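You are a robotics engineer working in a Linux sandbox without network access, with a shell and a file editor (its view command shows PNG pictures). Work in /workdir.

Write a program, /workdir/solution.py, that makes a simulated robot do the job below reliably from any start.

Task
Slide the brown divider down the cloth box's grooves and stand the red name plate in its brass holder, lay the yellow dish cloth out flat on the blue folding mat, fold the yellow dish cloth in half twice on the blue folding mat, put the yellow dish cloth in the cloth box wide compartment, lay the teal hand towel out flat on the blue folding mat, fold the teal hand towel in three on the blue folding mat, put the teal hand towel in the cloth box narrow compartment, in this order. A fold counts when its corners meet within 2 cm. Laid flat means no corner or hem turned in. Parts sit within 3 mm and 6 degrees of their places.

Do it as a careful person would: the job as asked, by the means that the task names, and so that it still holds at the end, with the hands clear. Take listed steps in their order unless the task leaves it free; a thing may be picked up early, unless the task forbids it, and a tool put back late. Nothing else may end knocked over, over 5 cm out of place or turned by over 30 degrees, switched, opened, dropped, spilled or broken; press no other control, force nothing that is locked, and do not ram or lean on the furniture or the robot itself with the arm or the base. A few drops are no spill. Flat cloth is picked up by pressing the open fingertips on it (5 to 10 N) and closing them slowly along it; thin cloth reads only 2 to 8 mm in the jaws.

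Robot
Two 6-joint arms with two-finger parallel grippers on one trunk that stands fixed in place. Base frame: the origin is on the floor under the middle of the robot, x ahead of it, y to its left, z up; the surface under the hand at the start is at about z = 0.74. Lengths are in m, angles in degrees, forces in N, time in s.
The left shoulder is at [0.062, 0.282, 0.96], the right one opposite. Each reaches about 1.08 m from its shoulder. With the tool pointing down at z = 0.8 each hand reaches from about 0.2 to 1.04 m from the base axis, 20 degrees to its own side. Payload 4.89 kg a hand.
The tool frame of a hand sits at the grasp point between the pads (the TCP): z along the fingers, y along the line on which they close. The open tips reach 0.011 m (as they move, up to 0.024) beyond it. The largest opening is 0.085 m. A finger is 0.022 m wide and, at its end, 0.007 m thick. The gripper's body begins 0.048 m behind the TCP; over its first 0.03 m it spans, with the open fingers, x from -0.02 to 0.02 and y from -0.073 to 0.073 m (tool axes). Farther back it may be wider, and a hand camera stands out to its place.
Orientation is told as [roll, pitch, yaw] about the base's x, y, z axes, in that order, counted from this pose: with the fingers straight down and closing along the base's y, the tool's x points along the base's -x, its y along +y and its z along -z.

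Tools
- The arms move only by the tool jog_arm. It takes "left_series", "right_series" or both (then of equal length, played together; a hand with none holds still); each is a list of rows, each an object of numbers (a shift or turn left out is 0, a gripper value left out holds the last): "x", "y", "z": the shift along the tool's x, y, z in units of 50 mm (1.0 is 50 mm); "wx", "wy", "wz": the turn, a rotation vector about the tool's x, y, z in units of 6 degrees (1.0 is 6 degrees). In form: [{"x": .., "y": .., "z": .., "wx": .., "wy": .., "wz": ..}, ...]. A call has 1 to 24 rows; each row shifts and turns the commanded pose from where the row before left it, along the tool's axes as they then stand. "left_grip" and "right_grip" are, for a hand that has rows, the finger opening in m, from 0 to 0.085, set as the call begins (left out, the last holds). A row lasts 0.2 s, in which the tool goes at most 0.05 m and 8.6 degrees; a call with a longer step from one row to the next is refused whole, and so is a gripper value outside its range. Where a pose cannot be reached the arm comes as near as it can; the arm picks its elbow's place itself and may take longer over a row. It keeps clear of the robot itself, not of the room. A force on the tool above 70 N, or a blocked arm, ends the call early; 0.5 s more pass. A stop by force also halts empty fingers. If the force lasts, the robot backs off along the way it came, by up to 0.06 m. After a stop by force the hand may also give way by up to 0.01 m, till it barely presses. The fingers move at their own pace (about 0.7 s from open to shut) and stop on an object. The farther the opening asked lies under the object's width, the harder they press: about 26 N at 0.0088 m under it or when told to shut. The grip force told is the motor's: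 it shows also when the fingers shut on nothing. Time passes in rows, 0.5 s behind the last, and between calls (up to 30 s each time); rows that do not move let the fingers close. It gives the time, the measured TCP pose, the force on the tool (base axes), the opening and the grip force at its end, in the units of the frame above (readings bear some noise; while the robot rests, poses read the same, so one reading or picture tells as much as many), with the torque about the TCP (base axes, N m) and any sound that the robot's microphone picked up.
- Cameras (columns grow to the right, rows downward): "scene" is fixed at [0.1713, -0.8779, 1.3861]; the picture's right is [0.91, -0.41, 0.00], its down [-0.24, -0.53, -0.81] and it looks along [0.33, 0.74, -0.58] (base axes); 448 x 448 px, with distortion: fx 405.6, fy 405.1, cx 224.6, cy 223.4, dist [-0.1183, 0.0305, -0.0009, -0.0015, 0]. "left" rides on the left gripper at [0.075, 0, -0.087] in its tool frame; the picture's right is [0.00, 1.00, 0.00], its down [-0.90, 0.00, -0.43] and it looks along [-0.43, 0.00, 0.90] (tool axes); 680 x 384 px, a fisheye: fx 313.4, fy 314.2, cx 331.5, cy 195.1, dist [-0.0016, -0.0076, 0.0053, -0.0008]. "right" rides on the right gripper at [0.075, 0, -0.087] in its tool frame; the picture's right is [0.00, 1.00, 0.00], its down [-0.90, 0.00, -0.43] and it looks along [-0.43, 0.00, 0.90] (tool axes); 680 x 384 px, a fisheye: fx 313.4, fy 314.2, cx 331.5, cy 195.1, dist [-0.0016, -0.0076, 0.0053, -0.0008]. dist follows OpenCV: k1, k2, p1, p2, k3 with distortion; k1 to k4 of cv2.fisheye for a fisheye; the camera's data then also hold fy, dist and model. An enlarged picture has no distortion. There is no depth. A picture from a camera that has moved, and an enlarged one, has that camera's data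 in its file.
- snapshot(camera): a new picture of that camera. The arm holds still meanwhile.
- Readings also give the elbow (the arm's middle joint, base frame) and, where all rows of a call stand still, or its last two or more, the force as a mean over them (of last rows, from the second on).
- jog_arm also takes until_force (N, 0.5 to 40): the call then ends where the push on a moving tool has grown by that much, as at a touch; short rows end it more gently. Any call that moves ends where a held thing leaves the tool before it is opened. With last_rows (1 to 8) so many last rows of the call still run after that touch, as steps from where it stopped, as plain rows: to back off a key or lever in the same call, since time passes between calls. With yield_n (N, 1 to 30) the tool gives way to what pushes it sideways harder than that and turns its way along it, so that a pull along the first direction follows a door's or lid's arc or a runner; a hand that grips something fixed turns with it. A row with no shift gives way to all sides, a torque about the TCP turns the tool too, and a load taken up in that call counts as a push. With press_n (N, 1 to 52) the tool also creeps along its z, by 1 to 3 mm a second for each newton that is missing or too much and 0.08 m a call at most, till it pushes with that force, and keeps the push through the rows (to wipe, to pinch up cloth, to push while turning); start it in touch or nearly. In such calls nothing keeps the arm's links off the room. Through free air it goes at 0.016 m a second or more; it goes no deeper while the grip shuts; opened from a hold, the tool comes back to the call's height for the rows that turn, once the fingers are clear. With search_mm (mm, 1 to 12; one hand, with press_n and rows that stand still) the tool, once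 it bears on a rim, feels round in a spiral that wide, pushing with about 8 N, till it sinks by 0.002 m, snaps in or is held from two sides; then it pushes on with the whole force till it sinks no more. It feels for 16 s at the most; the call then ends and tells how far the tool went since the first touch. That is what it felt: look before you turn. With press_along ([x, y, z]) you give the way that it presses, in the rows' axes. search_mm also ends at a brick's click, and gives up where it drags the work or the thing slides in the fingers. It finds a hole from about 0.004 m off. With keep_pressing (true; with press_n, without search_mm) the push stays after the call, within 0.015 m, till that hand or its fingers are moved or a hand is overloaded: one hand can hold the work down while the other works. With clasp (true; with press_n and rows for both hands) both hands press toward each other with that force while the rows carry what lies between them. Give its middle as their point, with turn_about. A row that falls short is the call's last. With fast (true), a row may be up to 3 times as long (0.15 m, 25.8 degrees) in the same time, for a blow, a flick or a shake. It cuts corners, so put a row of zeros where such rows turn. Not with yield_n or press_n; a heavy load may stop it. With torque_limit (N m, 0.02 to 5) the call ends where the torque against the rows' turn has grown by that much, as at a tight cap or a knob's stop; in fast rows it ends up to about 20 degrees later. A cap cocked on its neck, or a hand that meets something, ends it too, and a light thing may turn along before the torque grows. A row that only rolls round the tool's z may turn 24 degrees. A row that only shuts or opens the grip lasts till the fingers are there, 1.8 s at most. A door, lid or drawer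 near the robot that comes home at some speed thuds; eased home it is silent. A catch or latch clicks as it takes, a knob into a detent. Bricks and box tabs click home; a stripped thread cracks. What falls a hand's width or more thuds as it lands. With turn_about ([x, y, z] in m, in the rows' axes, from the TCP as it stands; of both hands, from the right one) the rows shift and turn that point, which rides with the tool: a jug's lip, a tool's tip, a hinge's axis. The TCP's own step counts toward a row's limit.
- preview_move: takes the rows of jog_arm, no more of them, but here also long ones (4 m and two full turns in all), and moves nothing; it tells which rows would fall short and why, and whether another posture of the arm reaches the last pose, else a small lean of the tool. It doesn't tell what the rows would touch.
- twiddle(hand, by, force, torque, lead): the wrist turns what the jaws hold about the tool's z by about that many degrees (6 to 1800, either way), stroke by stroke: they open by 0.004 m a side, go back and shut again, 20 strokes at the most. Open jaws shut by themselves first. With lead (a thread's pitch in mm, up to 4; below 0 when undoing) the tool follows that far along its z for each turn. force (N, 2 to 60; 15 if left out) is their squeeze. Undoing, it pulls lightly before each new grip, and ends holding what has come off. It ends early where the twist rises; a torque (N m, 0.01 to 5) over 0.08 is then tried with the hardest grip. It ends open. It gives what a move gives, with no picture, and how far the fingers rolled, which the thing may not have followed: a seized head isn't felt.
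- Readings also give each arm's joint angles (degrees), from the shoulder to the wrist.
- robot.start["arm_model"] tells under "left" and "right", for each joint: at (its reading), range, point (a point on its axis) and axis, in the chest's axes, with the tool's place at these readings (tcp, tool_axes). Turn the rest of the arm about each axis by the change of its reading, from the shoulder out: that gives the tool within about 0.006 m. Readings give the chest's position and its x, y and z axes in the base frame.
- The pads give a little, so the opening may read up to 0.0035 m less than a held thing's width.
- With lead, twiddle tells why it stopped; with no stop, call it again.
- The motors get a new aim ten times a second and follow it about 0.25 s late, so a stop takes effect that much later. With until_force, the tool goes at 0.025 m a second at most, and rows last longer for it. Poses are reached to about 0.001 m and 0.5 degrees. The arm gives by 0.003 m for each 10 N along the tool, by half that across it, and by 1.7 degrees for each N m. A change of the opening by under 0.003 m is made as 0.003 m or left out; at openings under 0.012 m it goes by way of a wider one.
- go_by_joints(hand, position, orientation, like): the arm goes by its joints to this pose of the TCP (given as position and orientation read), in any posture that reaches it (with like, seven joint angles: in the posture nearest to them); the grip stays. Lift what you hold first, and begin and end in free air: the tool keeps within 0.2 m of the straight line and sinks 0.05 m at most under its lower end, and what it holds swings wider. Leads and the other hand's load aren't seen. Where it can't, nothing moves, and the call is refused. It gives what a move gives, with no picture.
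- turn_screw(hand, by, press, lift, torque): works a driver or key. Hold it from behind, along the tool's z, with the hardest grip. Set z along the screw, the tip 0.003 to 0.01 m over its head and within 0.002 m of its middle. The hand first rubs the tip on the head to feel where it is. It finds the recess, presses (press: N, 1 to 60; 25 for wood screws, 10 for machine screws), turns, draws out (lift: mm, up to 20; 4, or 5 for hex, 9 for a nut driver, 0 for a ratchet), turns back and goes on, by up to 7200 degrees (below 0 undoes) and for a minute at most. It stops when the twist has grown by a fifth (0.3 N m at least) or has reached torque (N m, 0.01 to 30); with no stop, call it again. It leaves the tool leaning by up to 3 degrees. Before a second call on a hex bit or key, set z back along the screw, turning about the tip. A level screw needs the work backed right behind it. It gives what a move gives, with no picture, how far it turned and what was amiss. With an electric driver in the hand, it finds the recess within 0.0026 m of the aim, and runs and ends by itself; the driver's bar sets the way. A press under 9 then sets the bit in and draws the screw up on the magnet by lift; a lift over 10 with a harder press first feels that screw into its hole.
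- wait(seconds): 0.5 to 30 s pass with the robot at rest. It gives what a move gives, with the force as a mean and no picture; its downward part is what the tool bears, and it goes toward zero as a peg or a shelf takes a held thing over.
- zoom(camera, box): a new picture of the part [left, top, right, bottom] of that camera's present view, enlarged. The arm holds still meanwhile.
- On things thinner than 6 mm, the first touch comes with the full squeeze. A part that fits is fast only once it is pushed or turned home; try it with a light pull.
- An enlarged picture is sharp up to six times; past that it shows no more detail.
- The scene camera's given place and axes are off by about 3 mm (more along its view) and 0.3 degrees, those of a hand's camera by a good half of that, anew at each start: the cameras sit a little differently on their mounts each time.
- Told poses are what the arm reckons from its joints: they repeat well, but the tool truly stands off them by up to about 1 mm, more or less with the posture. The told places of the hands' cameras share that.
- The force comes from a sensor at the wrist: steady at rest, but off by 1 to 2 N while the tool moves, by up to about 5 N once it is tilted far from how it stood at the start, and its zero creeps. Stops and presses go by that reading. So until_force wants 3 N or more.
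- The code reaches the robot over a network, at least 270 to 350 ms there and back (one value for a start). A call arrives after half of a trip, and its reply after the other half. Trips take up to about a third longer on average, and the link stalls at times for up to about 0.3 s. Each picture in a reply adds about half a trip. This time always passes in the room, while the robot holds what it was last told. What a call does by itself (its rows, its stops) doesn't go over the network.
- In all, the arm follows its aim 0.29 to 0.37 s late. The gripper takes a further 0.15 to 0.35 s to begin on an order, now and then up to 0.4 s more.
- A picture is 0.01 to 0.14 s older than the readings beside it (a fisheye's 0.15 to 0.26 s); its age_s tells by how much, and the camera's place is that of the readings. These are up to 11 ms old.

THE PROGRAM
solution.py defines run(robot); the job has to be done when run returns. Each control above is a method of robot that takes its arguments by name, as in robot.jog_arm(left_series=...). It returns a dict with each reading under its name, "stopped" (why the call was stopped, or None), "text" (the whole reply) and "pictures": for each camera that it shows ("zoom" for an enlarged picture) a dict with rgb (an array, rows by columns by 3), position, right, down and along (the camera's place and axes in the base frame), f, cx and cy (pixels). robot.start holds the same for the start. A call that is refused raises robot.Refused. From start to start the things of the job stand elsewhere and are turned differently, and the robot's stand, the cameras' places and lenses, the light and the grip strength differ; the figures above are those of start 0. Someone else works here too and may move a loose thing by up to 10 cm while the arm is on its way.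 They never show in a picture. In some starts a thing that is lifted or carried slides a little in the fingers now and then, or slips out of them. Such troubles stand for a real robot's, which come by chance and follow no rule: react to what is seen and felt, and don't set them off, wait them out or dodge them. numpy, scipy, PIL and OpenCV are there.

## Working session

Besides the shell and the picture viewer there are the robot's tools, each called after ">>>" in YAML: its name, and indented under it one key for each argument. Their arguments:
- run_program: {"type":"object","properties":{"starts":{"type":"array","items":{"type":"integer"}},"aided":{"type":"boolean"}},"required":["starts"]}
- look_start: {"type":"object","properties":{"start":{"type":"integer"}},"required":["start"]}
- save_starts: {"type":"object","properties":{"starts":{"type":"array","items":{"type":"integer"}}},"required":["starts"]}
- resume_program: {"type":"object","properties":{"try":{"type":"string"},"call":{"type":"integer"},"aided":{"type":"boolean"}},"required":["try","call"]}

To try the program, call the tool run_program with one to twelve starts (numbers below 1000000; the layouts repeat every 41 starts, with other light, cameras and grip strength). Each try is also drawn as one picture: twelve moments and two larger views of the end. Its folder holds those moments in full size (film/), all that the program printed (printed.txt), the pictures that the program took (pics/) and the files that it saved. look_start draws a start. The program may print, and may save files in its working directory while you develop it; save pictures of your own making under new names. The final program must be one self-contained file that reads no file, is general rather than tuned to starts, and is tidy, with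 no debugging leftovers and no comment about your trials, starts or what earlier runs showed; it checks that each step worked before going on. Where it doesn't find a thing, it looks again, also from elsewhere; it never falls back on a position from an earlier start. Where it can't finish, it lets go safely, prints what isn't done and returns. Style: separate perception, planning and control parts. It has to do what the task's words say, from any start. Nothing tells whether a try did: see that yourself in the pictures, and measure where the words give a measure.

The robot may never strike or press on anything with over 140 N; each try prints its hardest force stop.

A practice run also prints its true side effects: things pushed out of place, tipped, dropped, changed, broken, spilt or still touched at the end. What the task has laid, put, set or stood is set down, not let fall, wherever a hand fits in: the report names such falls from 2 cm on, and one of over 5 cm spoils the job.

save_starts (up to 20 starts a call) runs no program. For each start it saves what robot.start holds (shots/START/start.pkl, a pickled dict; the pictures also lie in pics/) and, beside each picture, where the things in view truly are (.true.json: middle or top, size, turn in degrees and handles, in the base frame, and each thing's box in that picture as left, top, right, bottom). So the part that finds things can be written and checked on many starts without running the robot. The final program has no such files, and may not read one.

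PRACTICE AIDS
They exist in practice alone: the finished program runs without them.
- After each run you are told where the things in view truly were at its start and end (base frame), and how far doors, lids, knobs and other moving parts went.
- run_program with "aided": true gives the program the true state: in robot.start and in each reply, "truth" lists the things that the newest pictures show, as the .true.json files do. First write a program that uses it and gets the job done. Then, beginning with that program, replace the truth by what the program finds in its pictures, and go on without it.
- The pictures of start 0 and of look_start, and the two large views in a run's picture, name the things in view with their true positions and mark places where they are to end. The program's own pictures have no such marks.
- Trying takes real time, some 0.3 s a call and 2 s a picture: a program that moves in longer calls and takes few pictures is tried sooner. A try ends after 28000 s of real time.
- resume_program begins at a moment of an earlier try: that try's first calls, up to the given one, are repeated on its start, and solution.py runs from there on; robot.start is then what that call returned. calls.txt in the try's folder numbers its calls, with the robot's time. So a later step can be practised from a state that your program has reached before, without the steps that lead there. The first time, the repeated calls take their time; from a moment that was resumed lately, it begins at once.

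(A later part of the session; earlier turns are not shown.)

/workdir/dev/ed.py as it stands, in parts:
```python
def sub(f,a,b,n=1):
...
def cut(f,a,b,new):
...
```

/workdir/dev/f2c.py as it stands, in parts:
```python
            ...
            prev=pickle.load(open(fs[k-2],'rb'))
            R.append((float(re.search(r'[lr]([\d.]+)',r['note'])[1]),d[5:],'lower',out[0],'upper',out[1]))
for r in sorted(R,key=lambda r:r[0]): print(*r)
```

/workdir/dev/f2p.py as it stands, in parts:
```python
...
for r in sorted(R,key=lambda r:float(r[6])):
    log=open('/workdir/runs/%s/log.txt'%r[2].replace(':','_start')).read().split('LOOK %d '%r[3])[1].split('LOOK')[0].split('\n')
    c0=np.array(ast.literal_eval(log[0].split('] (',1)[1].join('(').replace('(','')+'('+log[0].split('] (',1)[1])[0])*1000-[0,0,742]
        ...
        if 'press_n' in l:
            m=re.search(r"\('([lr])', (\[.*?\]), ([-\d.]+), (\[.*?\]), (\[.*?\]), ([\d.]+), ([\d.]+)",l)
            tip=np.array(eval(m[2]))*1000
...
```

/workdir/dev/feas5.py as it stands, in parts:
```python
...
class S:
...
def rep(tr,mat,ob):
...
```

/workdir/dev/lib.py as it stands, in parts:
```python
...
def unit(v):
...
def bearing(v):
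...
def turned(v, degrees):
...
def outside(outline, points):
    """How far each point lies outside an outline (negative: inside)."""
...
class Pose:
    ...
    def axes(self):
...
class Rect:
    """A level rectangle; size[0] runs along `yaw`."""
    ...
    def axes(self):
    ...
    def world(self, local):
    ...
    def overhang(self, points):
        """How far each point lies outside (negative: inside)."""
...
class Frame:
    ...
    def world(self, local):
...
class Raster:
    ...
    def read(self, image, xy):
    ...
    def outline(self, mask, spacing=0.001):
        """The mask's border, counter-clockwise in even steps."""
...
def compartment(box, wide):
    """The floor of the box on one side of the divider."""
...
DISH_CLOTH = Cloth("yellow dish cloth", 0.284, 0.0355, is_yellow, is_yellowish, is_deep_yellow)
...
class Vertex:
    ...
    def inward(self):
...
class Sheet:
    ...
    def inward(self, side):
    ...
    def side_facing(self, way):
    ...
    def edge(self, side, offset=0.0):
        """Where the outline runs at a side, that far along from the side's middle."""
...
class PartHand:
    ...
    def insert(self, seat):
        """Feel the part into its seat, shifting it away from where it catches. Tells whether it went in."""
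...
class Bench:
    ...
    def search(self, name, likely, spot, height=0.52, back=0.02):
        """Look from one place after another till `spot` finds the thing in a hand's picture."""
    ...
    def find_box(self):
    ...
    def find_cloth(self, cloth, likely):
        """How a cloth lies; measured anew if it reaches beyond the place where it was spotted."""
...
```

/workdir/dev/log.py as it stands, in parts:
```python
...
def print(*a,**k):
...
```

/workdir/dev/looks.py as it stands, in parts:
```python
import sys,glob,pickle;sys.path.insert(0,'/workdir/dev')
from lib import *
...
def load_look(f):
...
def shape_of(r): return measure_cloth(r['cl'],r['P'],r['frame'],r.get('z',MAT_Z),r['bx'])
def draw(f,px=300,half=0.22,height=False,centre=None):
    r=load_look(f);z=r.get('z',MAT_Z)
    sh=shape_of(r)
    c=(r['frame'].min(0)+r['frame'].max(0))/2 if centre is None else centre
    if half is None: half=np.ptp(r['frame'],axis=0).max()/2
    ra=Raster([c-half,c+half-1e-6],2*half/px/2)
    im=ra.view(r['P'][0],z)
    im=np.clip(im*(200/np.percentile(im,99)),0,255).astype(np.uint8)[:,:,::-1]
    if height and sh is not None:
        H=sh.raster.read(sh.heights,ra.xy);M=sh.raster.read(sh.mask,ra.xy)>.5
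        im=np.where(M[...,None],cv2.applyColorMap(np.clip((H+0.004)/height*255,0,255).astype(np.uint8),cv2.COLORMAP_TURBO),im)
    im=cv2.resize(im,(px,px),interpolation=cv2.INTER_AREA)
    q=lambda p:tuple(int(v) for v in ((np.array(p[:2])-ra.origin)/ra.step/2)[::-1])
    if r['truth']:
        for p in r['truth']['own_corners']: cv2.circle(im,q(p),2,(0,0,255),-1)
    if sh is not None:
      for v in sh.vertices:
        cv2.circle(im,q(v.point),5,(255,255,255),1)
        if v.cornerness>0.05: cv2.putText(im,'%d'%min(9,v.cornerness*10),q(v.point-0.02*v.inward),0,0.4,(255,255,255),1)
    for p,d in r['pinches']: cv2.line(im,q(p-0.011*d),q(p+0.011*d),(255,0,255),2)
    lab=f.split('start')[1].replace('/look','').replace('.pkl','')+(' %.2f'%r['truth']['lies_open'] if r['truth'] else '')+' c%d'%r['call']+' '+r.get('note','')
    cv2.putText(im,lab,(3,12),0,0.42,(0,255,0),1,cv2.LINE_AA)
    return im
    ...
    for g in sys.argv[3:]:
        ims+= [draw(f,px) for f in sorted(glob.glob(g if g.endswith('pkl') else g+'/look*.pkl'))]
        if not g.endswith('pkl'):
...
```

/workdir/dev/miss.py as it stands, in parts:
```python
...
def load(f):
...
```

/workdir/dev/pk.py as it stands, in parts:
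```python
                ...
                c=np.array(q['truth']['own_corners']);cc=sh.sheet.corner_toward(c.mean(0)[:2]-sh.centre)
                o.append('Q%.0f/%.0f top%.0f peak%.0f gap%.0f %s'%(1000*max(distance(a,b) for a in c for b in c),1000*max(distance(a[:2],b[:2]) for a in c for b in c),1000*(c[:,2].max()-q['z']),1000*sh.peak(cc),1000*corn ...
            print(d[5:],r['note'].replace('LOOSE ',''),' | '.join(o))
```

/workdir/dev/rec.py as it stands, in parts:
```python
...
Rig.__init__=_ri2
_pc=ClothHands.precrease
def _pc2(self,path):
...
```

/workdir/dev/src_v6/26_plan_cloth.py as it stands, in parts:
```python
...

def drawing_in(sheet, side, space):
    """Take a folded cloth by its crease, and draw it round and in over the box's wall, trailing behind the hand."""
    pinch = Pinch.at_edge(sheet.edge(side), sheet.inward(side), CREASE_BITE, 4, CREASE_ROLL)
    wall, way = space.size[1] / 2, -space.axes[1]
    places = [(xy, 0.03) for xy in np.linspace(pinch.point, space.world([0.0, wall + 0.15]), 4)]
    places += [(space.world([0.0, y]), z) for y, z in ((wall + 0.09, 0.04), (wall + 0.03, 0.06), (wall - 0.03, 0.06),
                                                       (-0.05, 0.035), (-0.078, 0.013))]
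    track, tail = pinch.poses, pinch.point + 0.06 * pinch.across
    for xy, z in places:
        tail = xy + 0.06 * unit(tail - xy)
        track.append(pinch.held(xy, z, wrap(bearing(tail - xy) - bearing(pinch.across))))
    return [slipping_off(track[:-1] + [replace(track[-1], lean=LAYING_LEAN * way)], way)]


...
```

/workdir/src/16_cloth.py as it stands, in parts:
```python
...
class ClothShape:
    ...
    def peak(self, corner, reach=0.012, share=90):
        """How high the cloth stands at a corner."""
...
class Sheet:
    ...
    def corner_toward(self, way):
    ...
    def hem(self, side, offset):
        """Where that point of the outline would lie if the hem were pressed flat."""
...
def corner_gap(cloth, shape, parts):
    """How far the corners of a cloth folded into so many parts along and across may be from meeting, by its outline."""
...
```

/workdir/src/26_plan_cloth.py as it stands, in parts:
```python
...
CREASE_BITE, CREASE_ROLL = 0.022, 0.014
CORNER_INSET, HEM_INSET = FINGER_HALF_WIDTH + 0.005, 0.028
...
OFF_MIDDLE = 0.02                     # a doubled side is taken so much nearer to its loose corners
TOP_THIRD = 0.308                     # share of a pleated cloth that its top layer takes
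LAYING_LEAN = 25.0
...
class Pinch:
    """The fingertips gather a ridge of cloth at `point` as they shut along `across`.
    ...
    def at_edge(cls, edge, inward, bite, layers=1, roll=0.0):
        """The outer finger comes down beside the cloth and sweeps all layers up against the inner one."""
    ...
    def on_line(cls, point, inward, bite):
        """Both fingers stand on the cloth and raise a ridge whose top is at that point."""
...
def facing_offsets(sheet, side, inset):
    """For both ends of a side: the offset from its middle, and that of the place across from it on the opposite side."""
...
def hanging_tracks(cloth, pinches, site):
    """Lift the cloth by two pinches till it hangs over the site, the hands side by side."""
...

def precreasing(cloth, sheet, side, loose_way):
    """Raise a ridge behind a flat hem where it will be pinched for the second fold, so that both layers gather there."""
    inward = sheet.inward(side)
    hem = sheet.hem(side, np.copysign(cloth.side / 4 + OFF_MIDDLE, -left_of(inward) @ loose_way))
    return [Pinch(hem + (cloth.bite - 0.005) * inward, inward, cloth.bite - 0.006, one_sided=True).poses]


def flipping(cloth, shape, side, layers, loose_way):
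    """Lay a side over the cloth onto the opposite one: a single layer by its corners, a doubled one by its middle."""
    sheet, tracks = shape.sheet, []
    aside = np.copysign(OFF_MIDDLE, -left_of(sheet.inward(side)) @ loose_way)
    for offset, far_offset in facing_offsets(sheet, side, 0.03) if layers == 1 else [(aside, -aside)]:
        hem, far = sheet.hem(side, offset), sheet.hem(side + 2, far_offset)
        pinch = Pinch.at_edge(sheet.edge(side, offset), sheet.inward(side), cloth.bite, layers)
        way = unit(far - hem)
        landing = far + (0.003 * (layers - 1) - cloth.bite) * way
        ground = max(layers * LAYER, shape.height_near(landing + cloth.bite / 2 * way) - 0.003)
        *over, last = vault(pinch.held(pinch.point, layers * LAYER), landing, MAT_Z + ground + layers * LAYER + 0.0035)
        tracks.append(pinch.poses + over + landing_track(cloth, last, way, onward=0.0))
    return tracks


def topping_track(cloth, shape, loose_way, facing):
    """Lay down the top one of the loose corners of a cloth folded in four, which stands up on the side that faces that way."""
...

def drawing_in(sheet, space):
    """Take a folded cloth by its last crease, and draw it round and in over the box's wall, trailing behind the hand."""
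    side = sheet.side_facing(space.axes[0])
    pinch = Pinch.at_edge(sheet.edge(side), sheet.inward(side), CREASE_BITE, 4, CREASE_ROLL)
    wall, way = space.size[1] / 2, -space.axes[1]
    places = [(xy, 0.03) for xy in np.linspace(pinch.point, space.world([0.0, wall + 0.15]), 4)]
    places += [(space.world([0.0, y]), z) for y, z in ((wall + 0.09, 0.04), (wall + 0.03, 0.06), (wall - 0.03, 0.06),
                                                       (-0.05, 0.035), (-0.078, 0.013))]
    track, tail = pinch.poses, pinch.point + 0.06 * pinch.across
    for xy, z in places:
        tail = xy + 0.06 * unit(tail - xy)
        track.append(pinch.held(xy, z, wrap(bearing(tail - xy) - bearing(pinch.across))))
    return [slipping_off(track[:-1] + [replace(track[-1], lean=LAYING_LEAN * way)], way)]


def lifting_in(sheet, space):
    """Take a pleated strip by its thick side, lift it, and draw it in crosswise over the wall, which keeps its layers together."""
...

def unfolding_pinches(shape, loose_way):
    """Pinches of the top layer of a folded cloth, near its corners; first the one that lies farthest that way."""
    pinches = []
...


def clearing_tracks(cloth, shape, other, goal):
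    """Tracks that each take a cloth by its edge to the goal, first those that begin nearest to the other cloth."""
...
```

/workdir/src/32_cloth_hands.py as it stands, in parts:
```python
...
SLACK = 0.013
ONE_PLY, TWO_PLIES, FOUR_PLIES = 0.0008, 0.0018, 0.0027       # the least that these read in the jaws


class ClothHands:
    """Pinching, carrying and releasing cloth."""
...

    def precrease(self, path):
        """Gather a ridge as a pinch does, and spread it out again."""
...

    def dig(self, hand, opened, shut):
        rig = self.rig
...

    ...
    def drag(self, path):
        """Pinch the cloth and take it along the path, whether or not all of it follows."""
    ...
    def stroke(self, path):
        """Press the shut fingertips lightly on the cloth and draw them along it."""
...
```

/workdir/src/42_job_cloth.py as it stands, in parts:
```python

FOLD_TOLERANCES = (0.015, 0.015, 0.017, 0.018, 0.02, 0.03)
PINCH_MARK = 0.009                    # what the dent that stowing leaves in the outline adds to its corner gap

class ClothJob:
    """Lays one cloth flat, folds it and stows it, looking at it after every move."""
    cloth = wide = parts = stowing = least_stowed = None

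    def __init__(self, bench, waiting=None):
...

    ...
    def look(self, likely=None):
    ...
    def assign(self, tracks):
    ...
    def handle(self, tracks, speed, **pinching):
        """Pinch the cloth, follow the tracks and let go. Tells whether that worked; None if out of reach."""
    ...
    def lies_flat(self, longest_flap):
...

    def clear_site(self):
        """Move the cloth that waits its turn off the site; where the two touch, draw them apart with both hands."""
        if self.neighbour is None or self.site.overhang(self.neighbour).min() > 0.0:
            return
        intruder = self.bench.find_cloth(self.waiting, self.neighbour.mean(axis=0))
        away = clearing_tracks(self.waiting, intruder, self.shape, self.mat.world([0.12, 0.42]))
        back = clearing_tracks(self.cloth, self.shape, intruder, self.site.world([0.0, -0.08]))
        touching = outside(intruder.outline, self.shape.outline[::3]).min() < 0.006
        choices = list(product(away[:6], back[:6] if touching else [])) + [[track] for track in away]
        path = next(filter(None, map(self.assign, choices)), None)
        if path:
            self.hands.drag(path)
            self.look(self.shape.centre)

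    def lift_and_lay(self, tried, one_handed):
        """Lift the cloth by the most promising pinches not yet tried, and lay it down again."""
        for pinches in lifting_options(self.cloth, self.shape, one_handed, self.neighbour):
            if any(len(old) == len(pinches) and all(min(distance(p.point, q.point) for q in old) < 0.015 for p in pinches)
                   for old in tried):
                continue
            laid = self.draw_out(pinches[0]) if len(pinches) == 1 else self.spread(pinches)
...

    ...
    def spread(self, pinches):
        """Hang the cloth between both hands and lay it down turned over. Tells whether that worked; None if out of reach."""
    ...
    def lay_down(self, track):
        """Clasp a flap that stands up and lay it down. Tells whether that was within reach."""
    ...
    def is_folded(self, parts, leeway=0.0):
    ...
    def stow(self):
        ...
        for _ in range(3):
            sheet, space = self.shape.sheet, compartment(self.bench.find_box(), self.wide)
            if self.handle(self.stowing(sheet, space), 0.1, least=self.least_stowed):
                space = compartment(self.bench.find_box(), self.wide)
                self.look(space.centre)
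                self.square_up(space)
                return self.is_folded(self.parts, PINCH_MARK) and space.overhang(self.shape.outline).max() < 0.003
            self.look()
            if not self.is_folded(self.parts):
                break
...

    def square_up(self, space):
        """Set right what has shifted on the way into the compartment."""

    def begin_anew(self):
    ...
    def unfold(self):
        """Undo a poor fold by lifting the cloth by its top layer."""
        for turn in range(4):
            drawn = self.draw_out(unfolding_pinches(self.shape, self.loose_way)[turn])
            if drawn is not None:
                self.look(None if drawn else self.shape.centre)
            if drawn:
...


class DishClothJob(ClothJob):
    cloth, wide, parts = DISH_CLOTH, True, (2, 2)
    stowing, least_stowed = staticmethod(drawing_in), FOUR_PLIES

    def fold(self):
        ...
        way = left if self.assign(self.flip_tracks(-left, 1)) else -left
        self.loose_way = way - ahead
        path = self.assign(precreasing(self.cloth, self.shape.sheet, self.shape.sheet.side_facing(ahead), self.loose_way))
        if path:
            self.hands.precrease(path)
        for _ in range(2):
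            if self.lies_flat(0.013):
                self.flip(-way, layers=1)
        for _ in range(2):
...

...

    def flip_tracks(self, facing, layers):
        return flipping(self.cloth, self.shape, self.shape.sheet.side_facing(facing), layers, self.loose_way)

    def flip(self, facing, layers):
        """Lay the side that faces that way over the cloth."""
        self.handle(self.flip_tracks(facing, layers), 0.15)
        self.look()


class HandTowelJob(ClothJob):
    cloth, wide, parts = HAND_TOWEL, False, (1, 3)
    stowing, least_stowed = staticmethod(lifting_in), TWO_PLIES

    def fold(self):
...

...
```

View /tmp/m.png

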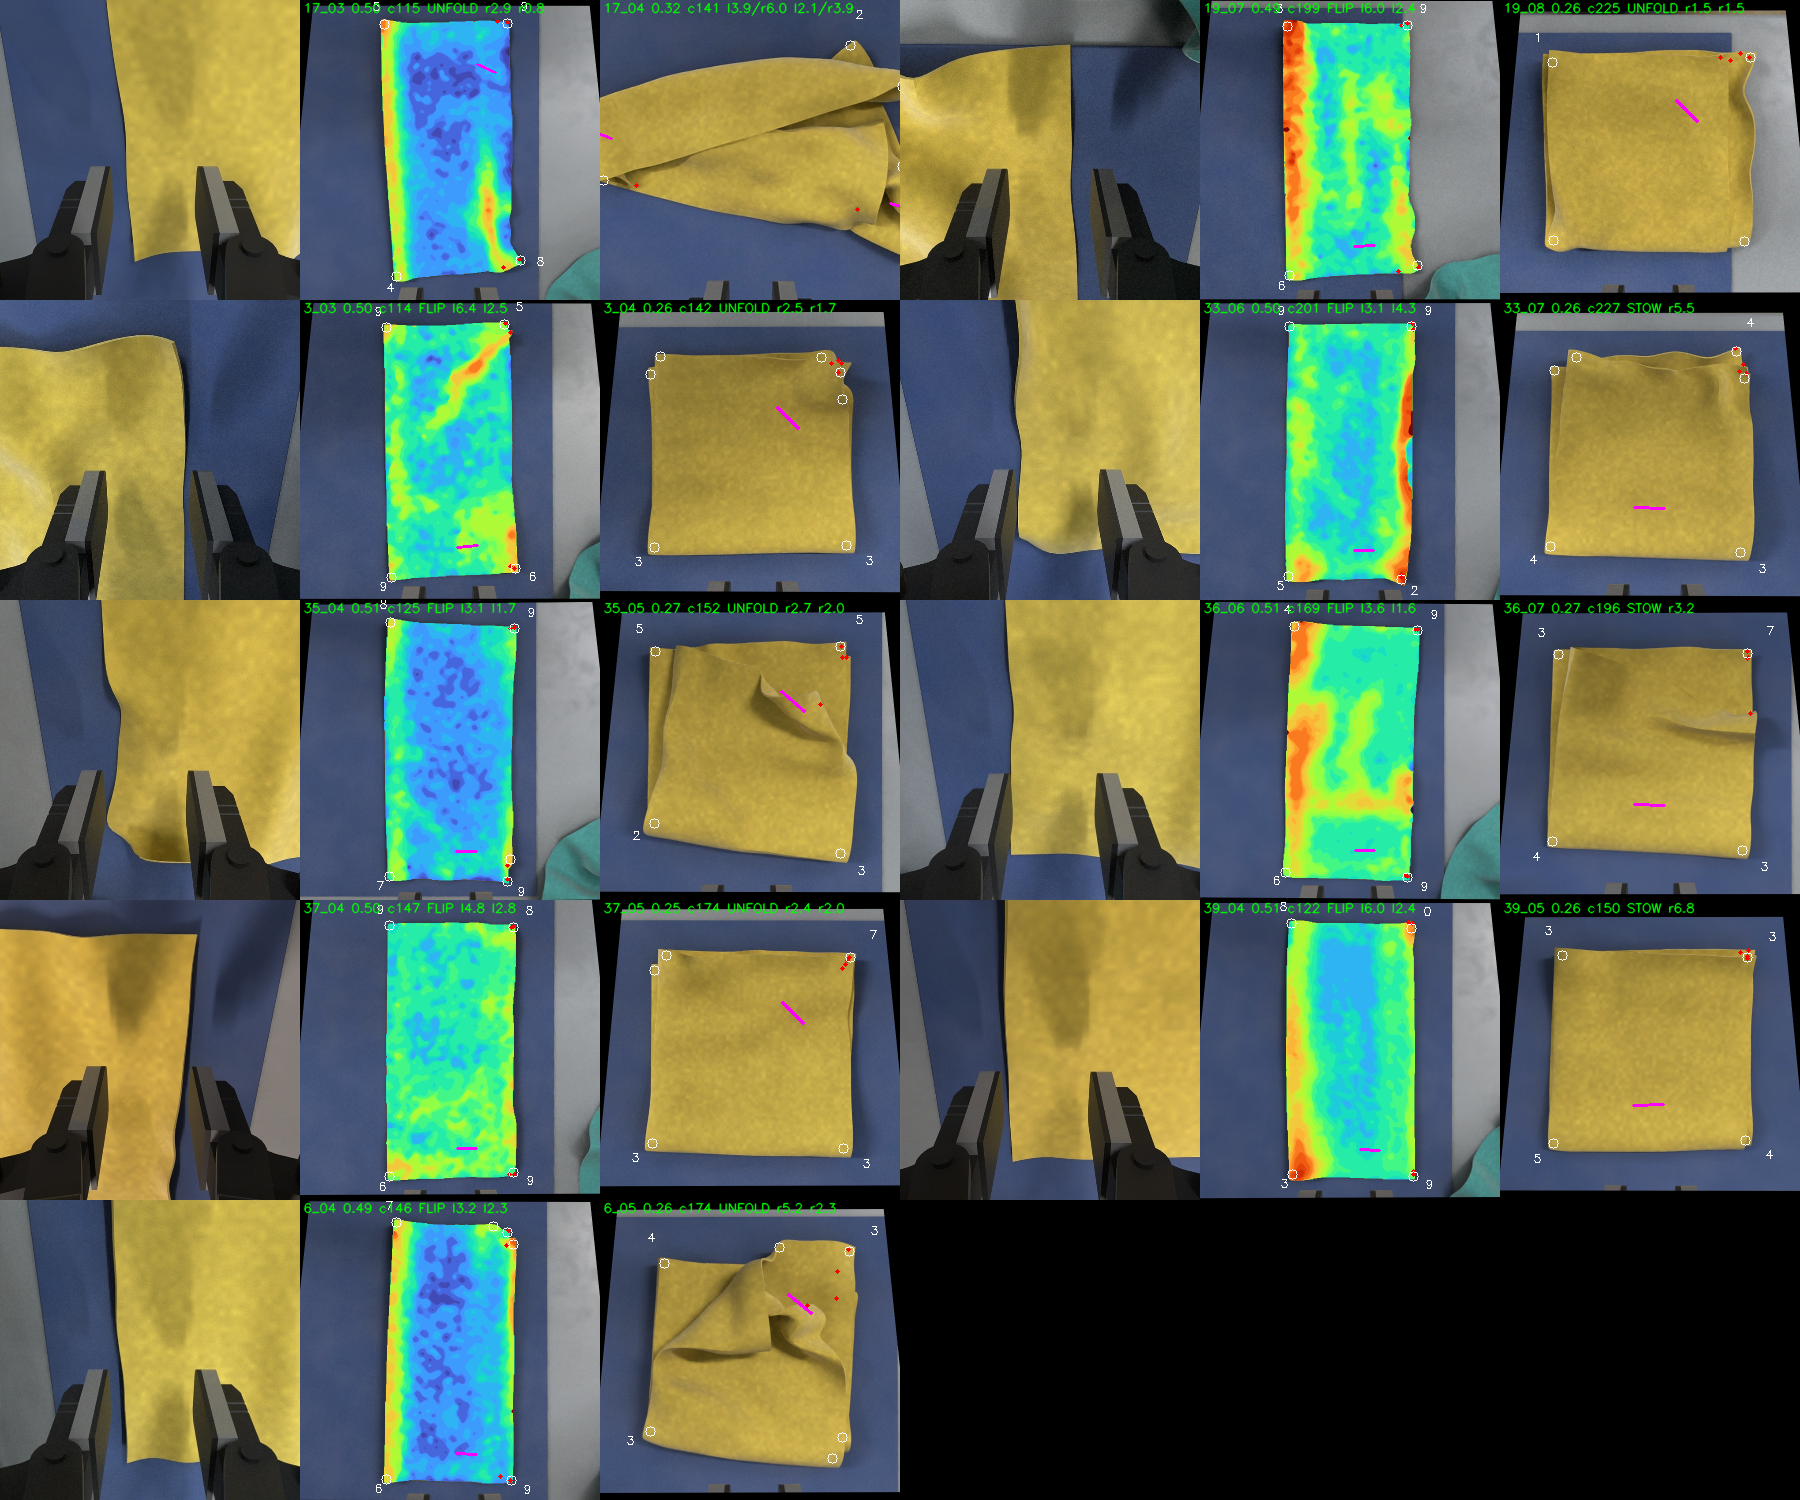

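```bash
cd /workdir && cat > dev/f2o.py <<'EOF'
import sys,glob,pickle,re;sys.path.insert(0,'/workdir/dev')
from looks import *
R=[]
for d in sys.argv[1:]:
    fs=sorted(glob.glob(d+'/look*.pkl'));log=open(d+'/log.txt').read()
    for k,f in enumerate(fs[:-1]):
        r=pickle.load(open(f,'rb'))
        if r['cloth'][0]=='y' and 'FLIP' in r['note'] and '/' not in r['note'] and 'NOPATH' not in r['note']:
            c0=np.array(pickle.load(open(fs[k-1],'rb'))['truth']['own_corners']);lo=np.argmax(c0@[1,1,0]);up=np.argmax(c0@[1,-1,0])
            c=np.array(r['truth']['own_corners']);sh=shape_of(load_look(f));s=sh.sheet;side=s.side_facing(np.array([1,0.]));inw=s.inward(side)
            off=0.0 if d[5:8]<'075' else 0.02
            e=s.edge(side,off)
            prof=[1000*(sh.raster.read(sh.heights,np.array([s.edge(side,off+o)+dd*inw for o in np.linspace(-.012,.012,7)])).mean()) for dd in (0.003,0.009,0.018,0.027,0.036,0.06)]
            along=[1000*sh.raster.read(sh.heights,np.array([s.edge(side,o)+dd*inw for dd in (0.004,0.006,0.008)])).mean() for o in np.linspace(-.06,.06,7)]
            seg=log.split('LOOK %d '%k)[1].split('LOOK')[0].split('\n');zs=[]
            for l in seg:
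                if 'press_n' in l:
                    m=re.search(r"\('([lr])', (\[.*?\]), ([-\d.]+), (\[.*?\]), (\[.*?\]), ([\d.]+), ([\d.]+)",l);t=np.array(eval(m[2]));o=float(m[6])
                    zs.append('%.0f/%.0f'%(1000*((t[:2]-e)@inw-o/2),1000*((t[:2]-e)@inw+o/2)))
            R.append((float(re.search(r'[lr]([\d.]+)',r['note'])[1]),d[5:].replace('_start',':'),'in lo %.0f up %.0f'%(1000*(c[lo,:2]-e)@inw,1000*(c[up,:2]-e)@inw),'dy %.0f'%(1000*(c[up,1]-c[lo,1])),'z %.0f %.0f'%(1000*c[lo,2]-742,1000*c[up,2]-742),np.round(prof).astype(int),np.round(along).astype(int),' '.join(zs[-5:])))
for r in sorted(R,key=lambda r:r[0]): print(*r)
EOF
python3 dev/f2o.py runs/07[2456]*; grep -n "NOTE PRE" -A16 runs/076_start3/log.txt | head -3 | cut -c1-60; python3 dev/cl.py runs/076_start3/log.txt 76 90
```

```text
2.7 075:30 in lo 1 up 15 dy 4 z 1 1 [4 4 2 1 1 1] [10  4  5  5  4  6  6] -7/37 -0/36 7/35 17/36 26/35
3.1 076:33 in lo 3 up -1 dy 0 z 1 21 [4 6 6 4 4 3] [10 12  6  6  4  9 16] -8/37 1/36 7/36 17/36 24/37
3.1 076:35 in lo 16 up 0 dy 0 z 1 9 [1 3 4 4 2 1] [8 1 2 7 3 1 4] -8/36 0/36 10/35 15/35 25/35
3.2 076:6 in lo 6 up 2 dy 11 z 1 3 [2 2 3 1 0 1] [9 0 0 2 2 5 2] -9/35 -1/36 7/36 17/36 25/36
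3.2 076:6 in lo 20 up 4 dy 9 z 10 23 [5 5 5 5 6 7] [ 8  6  7  6  4  8 16] -9/35 -1/36 8/35 17/37 24/36
3.6 074:17 in lo 2 up -0 dy 1 z 1 5 [8 8 7 6 6 6] [10  9  9  8  8  8  8] -6/37 -0/36 9/34 16/36 27/36
3.6 074:3 in lo -0 up 4 dy 4 z 1 7 [3 5 4 4 3 5] [17 14  7  4  3  6  4] -7/37 -0/36 8/34 17/36 25/35
3.6 076:36 in lo 5 up 3 dy 2 z 1 4 [5 6 6 5 5 5] [11  8  6  5  5  6  7] -8/36 0/37 8/35 17/34 25/36
3.9 075:33 in lo 1 up 5 dy -3 z 1 11 [5 5 3 4 3 2] [12  7  7  5  5  5  6] -10/34 -1/36 7/36 17/36 23/37
4.0 075:36 in lo -0 up 8 dy -3 z 10 14 [ 7  8  9 12 12 11] [6 6 6 5 8 6 9] -9/35 -1/36 10/35 16/36 24/36
4.8 072:22 in lo 5 up 4 dy 3 z 1 5 [3 1 0 1 0 1] [6 2 2 3 1 1 2] -10/34 -1/35 7/35 19/35 25/35
4.8 074:63 in lo 2 up 1 dy 3 z 1 7 [5 5 5 4 4 4] [5 5 6 5 5 6 6] -8/36 -1/35 8/36 17/37 24/37
4.8 075:37 in lo -2 up 0 dy 4 z 4 4 [5 5 5 4 3 3] [9 9 9 8 5 6 8] -9/35 -1/35 9/36 22/33 23/35
4.8 076:37 in lo 0 up -0 dy 5 z 1 2 [6 8 7 5 5 7] [ 9  9 10  6  7  7  8] -7/36 0/36 8/34 17/35 24/35
5.3 074:48 in lo 2 up 12 dy 4 z 1 12 [3 4 2 2 1 2] [11  5  4  5  1  4 20] -7/37 -1/36 9/35 15/36 25/36
6.0 072:58 in lo 2 up 5 dy 4 z 1 6 [3 4 3 2 2 2] [9 6 3 4 2 4 4] -8/36 0/36 8/36 17/37 25/37
6.0 075:37 in lo 1 up 1 dy 1 z 9 17 [5 7 5 5 5 3] [ 6  7  5  5  6 11  9] -8/36 -0/35 9/37 17/35 23/35
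6.0 076:19 in lo -1 up 3 dy 22 z 1 2 [4 5 5 4 4 5] [10  6  4  5  5  5  8] -8/36 -0/36 7/35 15/35 25/38
6.0 076:39 in lo 8 up 4 dy 0 z 3 6 [5 5 5 4 4 4] [17 12  6  5  5  5  6] -9/35 -2/34 8/36 17/38 25/37
6.1 075:31 in lo 2 up 1 dy 4 z 1 3 [6 6 5 5 5 4] [9 8 6 5 6 6 5] -8/36 -1/35 7/36 17/36 23/37
6.4 076:3 in lo 5 up 3 dy 5 z 9 13 [5 6 6 7 8 8] [6 5 3 4 5 6 9] -8/35 -1/35 9/37 17/35 24/36
6.7 075:40 in lo 2 up 4 dy -2 z 5 10 [1 2 4 2 2 0] [7 6 2 1 2 3 5] -8/36 0/36 7/36 17/36 25/36
6.8 075:39 in lo 4 up 4 dy 0 z 4 14 [4 4 5 6 5 1] [9 3 2 5 3 6 6] -8/35 -1/35 6/35 17/38 25/38
6.9 075:38 in lo -1 up 2 dy 2 z 1 8 [4 5 6 4 4 4] [13  7  6  3  5  5  4] -10/34 -0/36 8/34 16/37 26/36
11.2 075:35 in lo 6 up 3 dy 3 z 5 8 [ 4  3  2  0 -2 -1] [8 5 0 5 5 2 3] -8/36 -0/36 8/35 17/35 24/36
122:NOTE PRE
123-  #80 jog 15 rows real 5.4 clock 177.4 {'left_grip': 0.0
124-   C 475,-275,11 758,-275,5 750,11,15 471,2,8
RISE [4, 2, 7, 4] peak [8, 5, 9, 10] gap [287, 289, 382]
NOTE PRE
#81P l 737 -41 1.0 F5 o29.7 | 475,-275,11 758,-275,5 753,11,11 471,2,8
#82P l 736 -40 1.6 F5 o19.9 | 475,-275,11 758,-275,4 751,10,14 471,2,8
#83P l 727 -39 2.1 F5 o13.7 | 475,-275,11 758,-272,4 741,8,17 471,2,8
#84P l 733 -40 0.8 F5 o28.0 | 475,-275,11 758,-272,4 744,10,15 471,2,8
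#85P l 736 -40 0.6 F4 o30.0 | 475,-275,11 758,-272,4 749,12,10 471,2,8
#86 l 737 -39 23.6 F-0 o29.7 | 475,-275,11 758,-272,4 745,12,14 471,2,8
NOTE FLIP
#90P l 506 -261 -1.5 F3 o43.7 r 730 -260 -1.4 F5 o44.0 | 475,-275,11 758,-272,5 745,12,14 471,2,8
```

```bash
cd /workdir && python3 dev/looks.py 8 225 runs/076_start30/look_0[1-8].pkl runs/076_start38/look_0[1-7].pkl runs/076_start38/look_10.pkl runs/076_start35/look_0[6-9].pkl runs/076_start35/look_1[01].pkl runs/076_start37/look_0[67].pkl runs/076_start23/look_0[1-8].pkl
```

```text
(no output)
```

View /tmp/m.png

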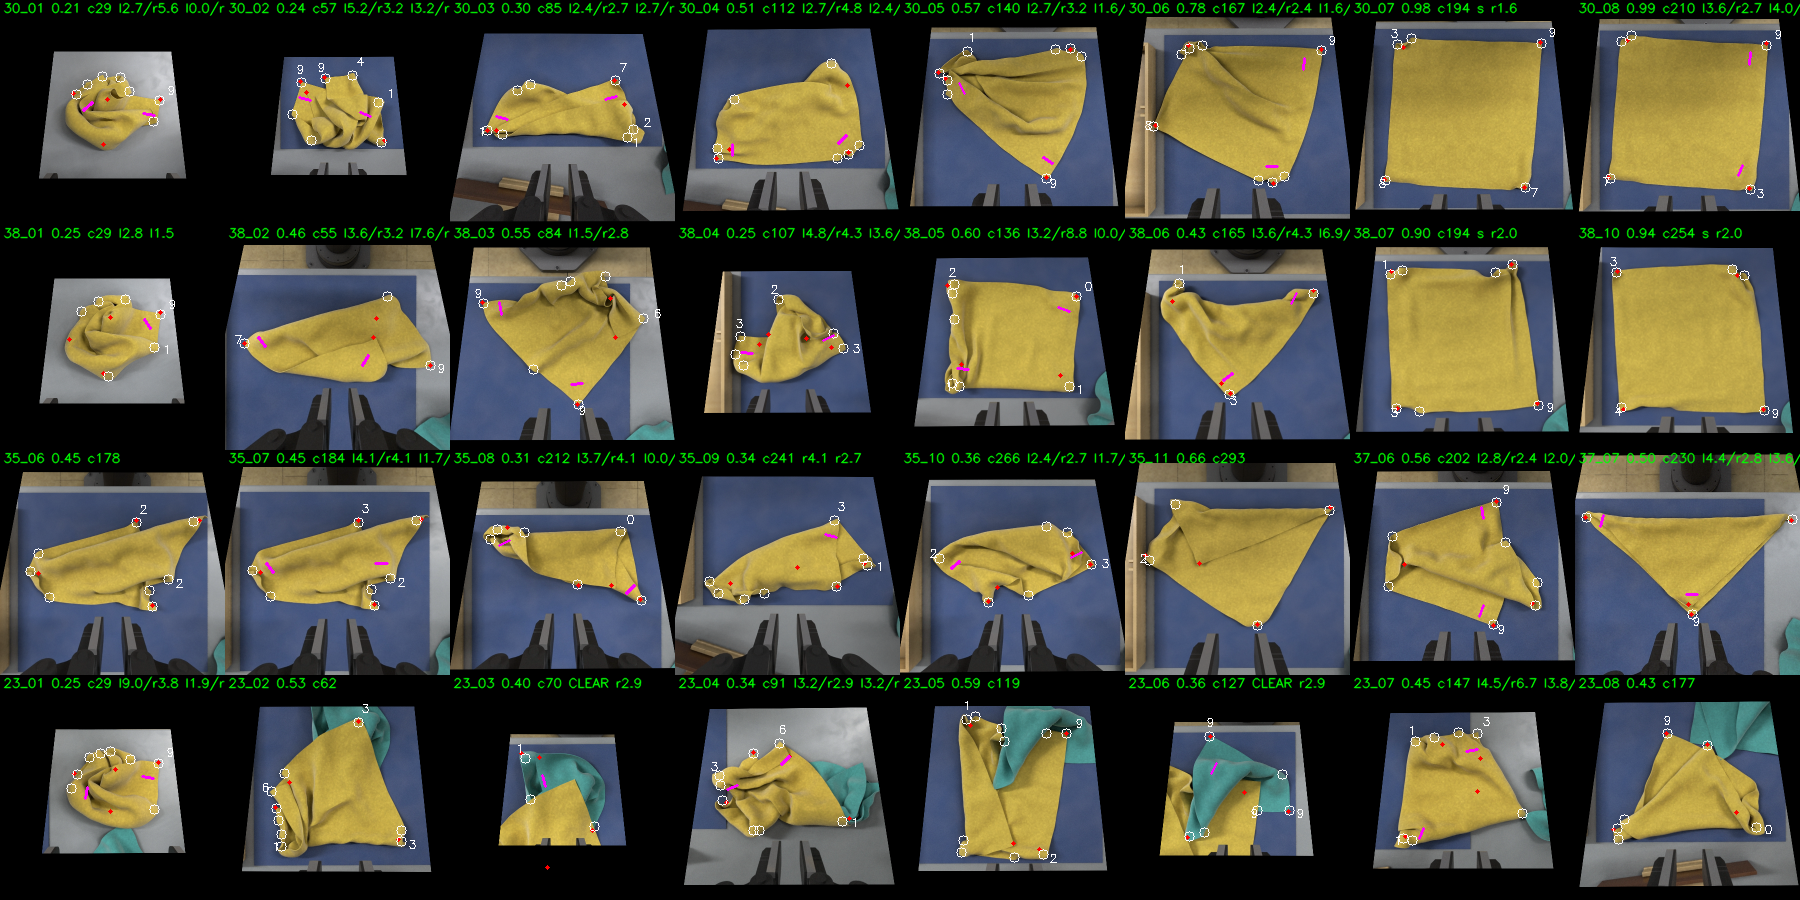

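```bash
cd /workdir && cat > /tmp/e4.py <<'EOF'
import sys;sys.path.insert(0,'/workdir/dev')
from ed import *
P='26_plan_cloth.py';J='42_job_cloth.py';H='32_cloth_hands.py';V='16_cloth.py'
cut(P,'def precreasing','def flipping','')
cut(H,'    def precrease','    def dig(','')
cut(J,'        path = self.assign(precreasing','        for _ in range(2):\n            if self.lies_flat(0.013):\n                self.flip','')
sub(H,'ONE_PLY, TWO_PLIES, FOUR_PLIES = 0.0008, 0.0018, 0.0027       # the least that these read in the jaws',
 'ONE_PLY, TWO_PLIES, FOUR_PLIES = 0.0008, 0.0018, 0.0027       # the least that these read in the jaws\nDOUBLE_RIDGE = 0.0044                                         # two layers that have both gathered into a ridge')
sub(P,'''        pinch = Pinch.at_edge(sheet.edge(side, offset), sheet.inward(side), cloth.bite, layers)
        way = unit(far - hem)
        landing = far + (0.003 * (layers - 1) - cloth.bite) * way
''','''        pinch = Pinch.at_edge(sheet.edge(side, offset), sheet.inward(side), cloth.bite + STAGGER * (layers - 1), layers)
        way = unit(far - hem)
        landing = far + (0.001 * (layers - 1) - cloth.bite) * way
''')
sub(P,'''TOP_THIRD =''','''STAGGER = 0.0035                      # so far one of two hems may lie behind the other
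TOP_THIRD =''')
cut(J,'''        for _ in range(2):
            if self.is_folded((1, 2), 0.003):''','''    def flip_tracks''','''        for end, leeway in ((ahead, 0.001), (-ahead, 0.02), (ahead, 0.02)):
            if self.is_folded((1, 2), leeway):
                self.loose_way = way - end
                self.crease_way = end
                self.flip(end, layers=2)
        self.square_up(self.site)
        return self.is_folded(self.parts, 0.004) and self.corners_are_down()

    def stowing(self, space):
        return drawing_in(self.shape.sheet, self.shape.sheet.side_facing(self.crease_way), space)

    def square_up(self, space):
        if space is not self.site:
            turn = bearing(-space.axes[1]) - bearing(self.crease_way)
            self.loose_way, self.crease_way = turned(self.loose_way, turn), turned(self.crease_way, turn)
        for _ in range(2):
            if self.is_folded(self.parts, 0.02) and not self.corners_are_down():
                if self.lay_down(topping_track(self.cloth, self.shape, self.loose_way, -self.crease_way)):
                    self.look(space.centre)

    def corners_are_down(self):
        return self.shape.peak(self.shape.sheet.corner_toward(self.loose_way)) < self.tolerance + 0.0035

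''')
sub(J,'''    stowing, least_stowed = staticmethod(drawing_in), FOUR_PLIES
''','''    least_stowed, pinch_mark, crease_way = FOUR_PLIES, 0.022, None
''')
sub(J,'''    stowing, least_stowed = staticmethod(lifting_in), TWO_PLIES
''','''    least_stowed, pinch_mark = TWO_PLIES, 0.008
''')
sub(J,'''    def square_up(self, space):
        for _ in range(2):
            if self.stroke(''','''    def stowing(self, space):
        return lifting_in(self.shape.sheet, space)

    def square_up(self, space):
        for _ in range(2):
            if self.stroke(''')
sub(J,'''    cloth = wide = parts = stowing = least_stowed = None
''','''    cloth = wide = parts = least_stowed = None
    pinch_mark = 0.0          # what the dent that stowing leaves in the outline may add to its corner gap
''')
cut(J,'FOLD_TOLERANCES =','\n\nclass ClothJob','FOLD_TOLERANCES = (0.016, 0.016, 0.017, 0.018, 0.02, 0.03)\n')
cut(J,'''            sheet, space = self.shape.sheet, compartment''','''                space = compartment''','''            if self.handle(self.stowing(compartment(self.bench.find_box(), self.wide)), 0.1, least=self.least_stowed):
''')
sub(J,'''                return self.is_folded(self.parts, PINCH_MARK) and space.overhang(self.shape.outline).max() < 0.003
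            self.look()
            if not self.is_folded(self.parts):''','''                return (self.is_folded(self.parts, self.pinch_mark) and self.corners_are_down()
                        and space.overhang(self.shape.outline).max() < 0.003)
            self.look()
            if not self.is_folded(self.parts, self.pinch_mark / 2):''')
sub(J,'''    def square_up(self, space):
        """Set right what has shifted on the way into the compartment."""
''','''    def stowing(self, space):
        """The tracks that take the folded cloth into its compartment."""
        raise NotImplementedError

    def square_up(self, space):
        """Set right what has shifted in the folded cloth, which lies in that space."""
        raise NotImplementedError

    def corners_are_down(self):
        return True
''')
sub(J,'''        self.handle(self.flip_tracks(facing, layers), 0.15)''','''        self.handle(self.flip_tracks(facing, layers), 0.15, least=ONE_PLY if layers == 1 else DOUBLE_RIDGE)''')
cut(J,'    def clear_site','    def lift_and_lay','''    def clear_site(self):
        """Move the cloth that waits its turn off the site; where the two cling together, draw them apart."""
        if self.neighbour is None or self.site.overhang(self.neighbour).min() > 0.0:
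            return
        for _ in range(3):
            intruder = self.bench.find_cloth(self.waiting, self.neighbour.mean(axis=0))
            away = clearing_tracks(self.waiting, intruder, self.shape, self.mat.world([0.12, 0.42]))
            back = clearing_tracks(self.cloth, self.shape, intruder, self.site.world([0.0, -0.08]))
            choices = list(product(away[:6], back[:6] if self.touches_neighbour() else [])) + [[track] for track in away]
            path = next(filter(None, map(self.assign, choices)), None)
            if path:
                self.hands.drag(path)
                self.look(self.shape.centre)
            if not path or not self.touches_neighbour():
                return

    def touches_neighbour(self):
        return self.neighbour is not None and outside(self.neighbour, self.shape.outline[::3]).min() < 0.008

''')
cut(J,'''        """Undo a poor fold by''','''        for turn in range(4):''','''        """Undo a poor fold by lifting the cloth by its top layer."""
        if corner_gap(self.cloth, self.shape, (1, 2)) < 0.06 and self.spread(opening_pinches(self.cloth, self.shape.sheet, self.loose_way)) is not None:
            self.look()
            return
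''')
sub(P,'''def unfolding_pinches''','''def opening_pinches(cloth, sheet, loose_way):
    """Two pinches of the top layer of a cloth folded in half, behind its hem."""
    side = min(np.argsort(sheet.lengths)[2:], key=lambda long_side: sheet.inward(long_side) @ loose_way)
    return [Pinch.on_line(sheet.edge(side, offset) + cloth.bite * sheet.inward(side), sheet.inward(side), cloth.bite)
            for offset, _ in facing_offsets(sheet, side, HEM_INSET)]


def unfolding_pinches''')
EOF
python3 /tmp/e4.py; python3 - <<'EOF'
s=open('/workdir/dev/rec.py').read();open('/workdir/dev/rec.py','w').write(s[:s.index('_pc=ClothHands.precrease')])
EOF
dev/build.sh && python3 dev/dry.py 1 | head -4; cat dev/feas5.py
```

```text
built
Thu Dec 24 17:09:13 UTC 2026
import sys;sys.path.insert(0,'/workdir/dev')
from lib import *
class S:
    def __init__(s,r):
        c=r.corners();s.outline=np.concatenate([np.linspace(a,b,200)[:-1] for a,b in zip(c,np.roll(c,-1,0))]);s.sheet=Sheet(s.outline)
    def height_near(s,xy): return 0.003
M=[(.52,-.13),(.52,-.08),(.52,.02),(.57,-.13),(.57,.07),(.62,-.13),(.67,-.13),(.67,.02)]
def rep(tr,mat,ob):
    p=assign_hands(tr,{h:parking_pose(h,mat) for h in HANDS},ob)
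    if p is None: return 'NONE'
    return ''.join(h[0] for h in p[0])+'%d/%d'%(max(distance(p[0][h].lean,t[0].lean) for h,t in zip(p[0],tr)),max(distance(q[h].lean,t[k].lean) for k,q in enumerate(p) for h,t in zip(p[0],tr)))
for m in M:
  for yaw in (-3,3):
    mat=Rect(np.array(m),MAT_SIZE,0.);box=Rect(mat.world([0.0075,-0.35]),BOX_SIZE,0.)
    ob=room_obstacles(mat)+box_obstacles(box,[DIVIDER,NAME_PLATE]);c=mat.world([0,-0.012])
    R=lambda o,s:S(Rect(c+np.array(o),np.array(s),yaw))
    f=R([0,0],[.284,.284]);h=R([0,.071],[.284,.142]);q=R([-.071,.071],[.142,.142]);t=R([0,0],[.245,.245]);z=R([-.083,0],[.079,.245])
    print(m,yaw,'F1',rep(flipping(DISH_CLOTH,f,f.sheet.side_facing([0,-1]),1),mat,ob),'F2',rep(flipping(DISH_CLOTH,h,h.sheet.side_facing([1,0]),2),mat,ob),
      'SY',rep(drawing_in(q.sheet,compartment(box,True)),mat,ob),'F3',rep(pleating(HAND_TOWEL,t.sheet,t.sheet.side_facing([1,0])),mat,ob),
      'ST',rep(lifting_in(z.sheet,compartment(box,False)),mat,ob),'SQ',rep(squaring_strokes(HAND_TOWEL,S(Rect(compartment(box,False).world([-.005,.005]),np.array([.091,.245]),yaw/3)).sheet,compartment(box,False)),mat,ob))Traceback (most recent call last):
  File "/workdir/dev/dry.py", line 48, in <module>
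    try: J(b,HAND_TOWEL).finish();print(d,seed,'done',rig.robot.n)
         ~~~~~~~~~~~~~~~~~~~~~~^^
  File "/workdir/dev/lib.py", line 2129, in finish
    if self.fold() and self.stow():
                       ~~~~~~~~~^^
  File "/workdir/dev/lib.py", line 2269, in stow
    if self.handle(self.stowing(compartment(self.bench.find_box(), self.wide)), 0.1, least=self.least_stowed):
                   ~~~~~~~~~~~~^^^^^^^^^^^^^^^^^^^^^^^^^^^^^^^^^^^^^^^^^^^^^^^
  File "/workdir/dev/lib.py", line 2333, in stowing
    return drawing_in(self.shape.sheet, self.shape.sheet.side_facing(self.crease_way), space)
TypeError: drawing_in() takes 2 positional arguments but 3 were given
```

```bash
cd /workdir && cat > /tmp/e5.py <<'EOF'
import sys;sys.path.insert(0,'/workdir/dev')
from ed import *
P='26_plan_cloth.py';J='42_job_cloth.py'
sub(P,'def drawing_in(sheet, space):','def drawing_in(sheet, side, space):')
sub(P,'''    side = sheet.side_facing(space.axes[0])
    pinch = Pinch.at_edge(sheet.edge(side), sheet.inward(side), CREASE_BITE''','''    pinch = Pinch.at_edge(sheet.edge(side), sheet.inward(side), CREASE_BITE''')
sub(J,'''        self.loose_way = way - ahead
''','''        self.loose_way, self.crease_way = way - ahead, ahead
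''')
sub(J,'''                self.loose_way = way - end
                self.crease_way = end
''','''                self.loose_way, self.crease_way = way - end, end
''')
EOF
python3 /tmp/e5.py; dev/build.sh && python3 dev/dry.py 1 | head -6; python3 - <<'EOF'
s=open('/workdir/dev/feas5.py').read()
s=s[:s.index("    print(m,yaw")].replace('-0.012','-0.004')+'''    q2=R([.071,.071],[.142,.142]);W=compartment(box,True);qb=S(Rect(W.world([0,-0.02]),np.array([.142,.142]),yaw));A=np.array
    print(m,yaw,'F1',rep(flipping(DISH_CLOTH,f,f.sheet.side_facing([0,-1]),1,A([-1,1])),mat,ob),'F2',rep(flipping(DISH_CLOTH,h,h.sheet.side_facing([1,0]),2,A([-1,1])),mat,ob),rep(flipping(DISH_CLOTH,h,h.sheet.side_facing([-1,0]),2,A([1,1])),mat,ob),
      'SY',rep(drawing_in(q.sheet,q.sheet.side_facing([1,0]),W),mat,ob),rep(drawing_in(q2.sheet,q2.sheet.side_facing([-1,0]),W),mat,ob),
      'TOP',*[rep([topping_track(DISH_CLOTH,s,A(l),A(fa))],mat,ob) for s,l,fa in ((q,[-1,1],[-1,0]),(q2,[1,1],[1,0]),(qb,[1,1],[0,1]),(qb,[-1,1],[0,1]))],
      'UH',rep(hanging_tracks(DISH_CLOTH,opening_pinches(DISH_CLOTH,h.sheet,A([-1,1])),Rect(c,A([.284,.284]),0.)),mat,ob))
'''
open('/workdir/dev/feas6.py','w').write(s)
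EOF
python3 dev/feas6.py
```

```text
built
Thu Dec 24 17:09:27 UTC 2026
072_start22 0 done 80
072_start63 0 the yellow dish cloth does not lie flat 402
072_start16 0 done 55
072_start21 0 the teal hand towel does not lie neatly folded in its compartment 644
unrun 1818             self.rig.shift(hands, z=0.002, grip=0.0)
unrun 1828             return None
(0.52, -0.13) -3 F1 lr0/0 F2 l0/0 l0/0 SY r0/0 r0/0 TOP l0/0 l0/0 r0/0 r0/0 UH rl0/0
(0.52, -0.13) 3 F1 rl0/0 F2 l0/0 l0/0 SY r0/0 r0/0 TOP l0/0 l0/0 r0/0 r0/0 UH lr0/0
(0.52, -0.08) -3 F1 lr0/0 F2 l0/0 l0/0 SY r0/0 r0/0 TOP l0/0 l0/0 r0/0 r0/0 UH rl0/0
(0.52, -0.08) 3 F1 rl0/0 F2 l0/0 l0/0 SY r0/0 r0/0 TOP l0/0 l0/0 r0/0 r0/0 UH lr0/0
(0.52, 0.02) -3 F1 lr0/0 F2 l0/0 l0/0 SY r0/0 r0/0 TOP l0/0 l0/0 r0/0 r0/0 UH rl0/0
(0.52, 0.02) 3 F1 lr0/0 F2 l0/0 l0/0 SY r0/0 r0/0 TOP l0/0 l0/0 r0/0 r0/0 UH lr0/0
(0.57, -0.13) -3 F1 lr0/0 F2 l0/0 r0/0 SY r0/0 r0/0 TOP l0/0 l0/0 r0/0 r0/0 UH rl0/0
(0.57, -0.13) 3 F1 lr0/0 F2 l0/0 l0/0 SY r0/0 r0/0 TOP l0/0 l0/0 r0/0 r0/0 UH lr0/0
(0.57, 0.07) -3 F1 rl0/0 F2 l0/0 l0/0 SY r0/0 r0/0 TOP l0/0 l0/0 r0/0 r0/0 UH rl0/0
(0.57, 0.07) 3 F1 rl0/0 F2 l0/0 l0/0 SY r0/0 r0/0 TOP l0/0 l0/0 r0/0 r0/0 UH lr0/0
(0.62, -0.13) -3 F1 lr0/0 F2 l0/0 r0/0 SY r0/0 r0/0 TOP l0/0 r0/2 r0/0 r0/0 UH rl0/0
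(0.62, -0.13) 3 F1 lr0/0 F2 l0/0 r0/1 SY r0/0 r0/0 TOP l0/0 l0/2 r0/0 r0/0 UH lr0/0
(0.67, -0.13) -3 F1 lr0/1 F2 l0/0 r0/9 SY r0/0 r0/0 TOP l0/0 r0/12 r0/0 r0/0 UH rl0/0
(0.67, -0.13) 3 F1 lr0/0 F2 l0/0 r0/10 SY r0/0 r0/0 TOP l0/0 l0/12 r0/0 r0/0 UH lr0/0
(0.67, 0.02) -3 F1 rl0/0 F2 l0/0 l0/5 SY r0/0 r0/0 TOP l0/0 l0/3 r0/0 r0/0 UH rl0/0
(0.67, 0.02) 3 F1 rl0/0 F2 l0/0 l0/4 SY r0/0 r0/0 TOP l0/0 l0/0 r0/0 r0/0 UH lr0/0
```

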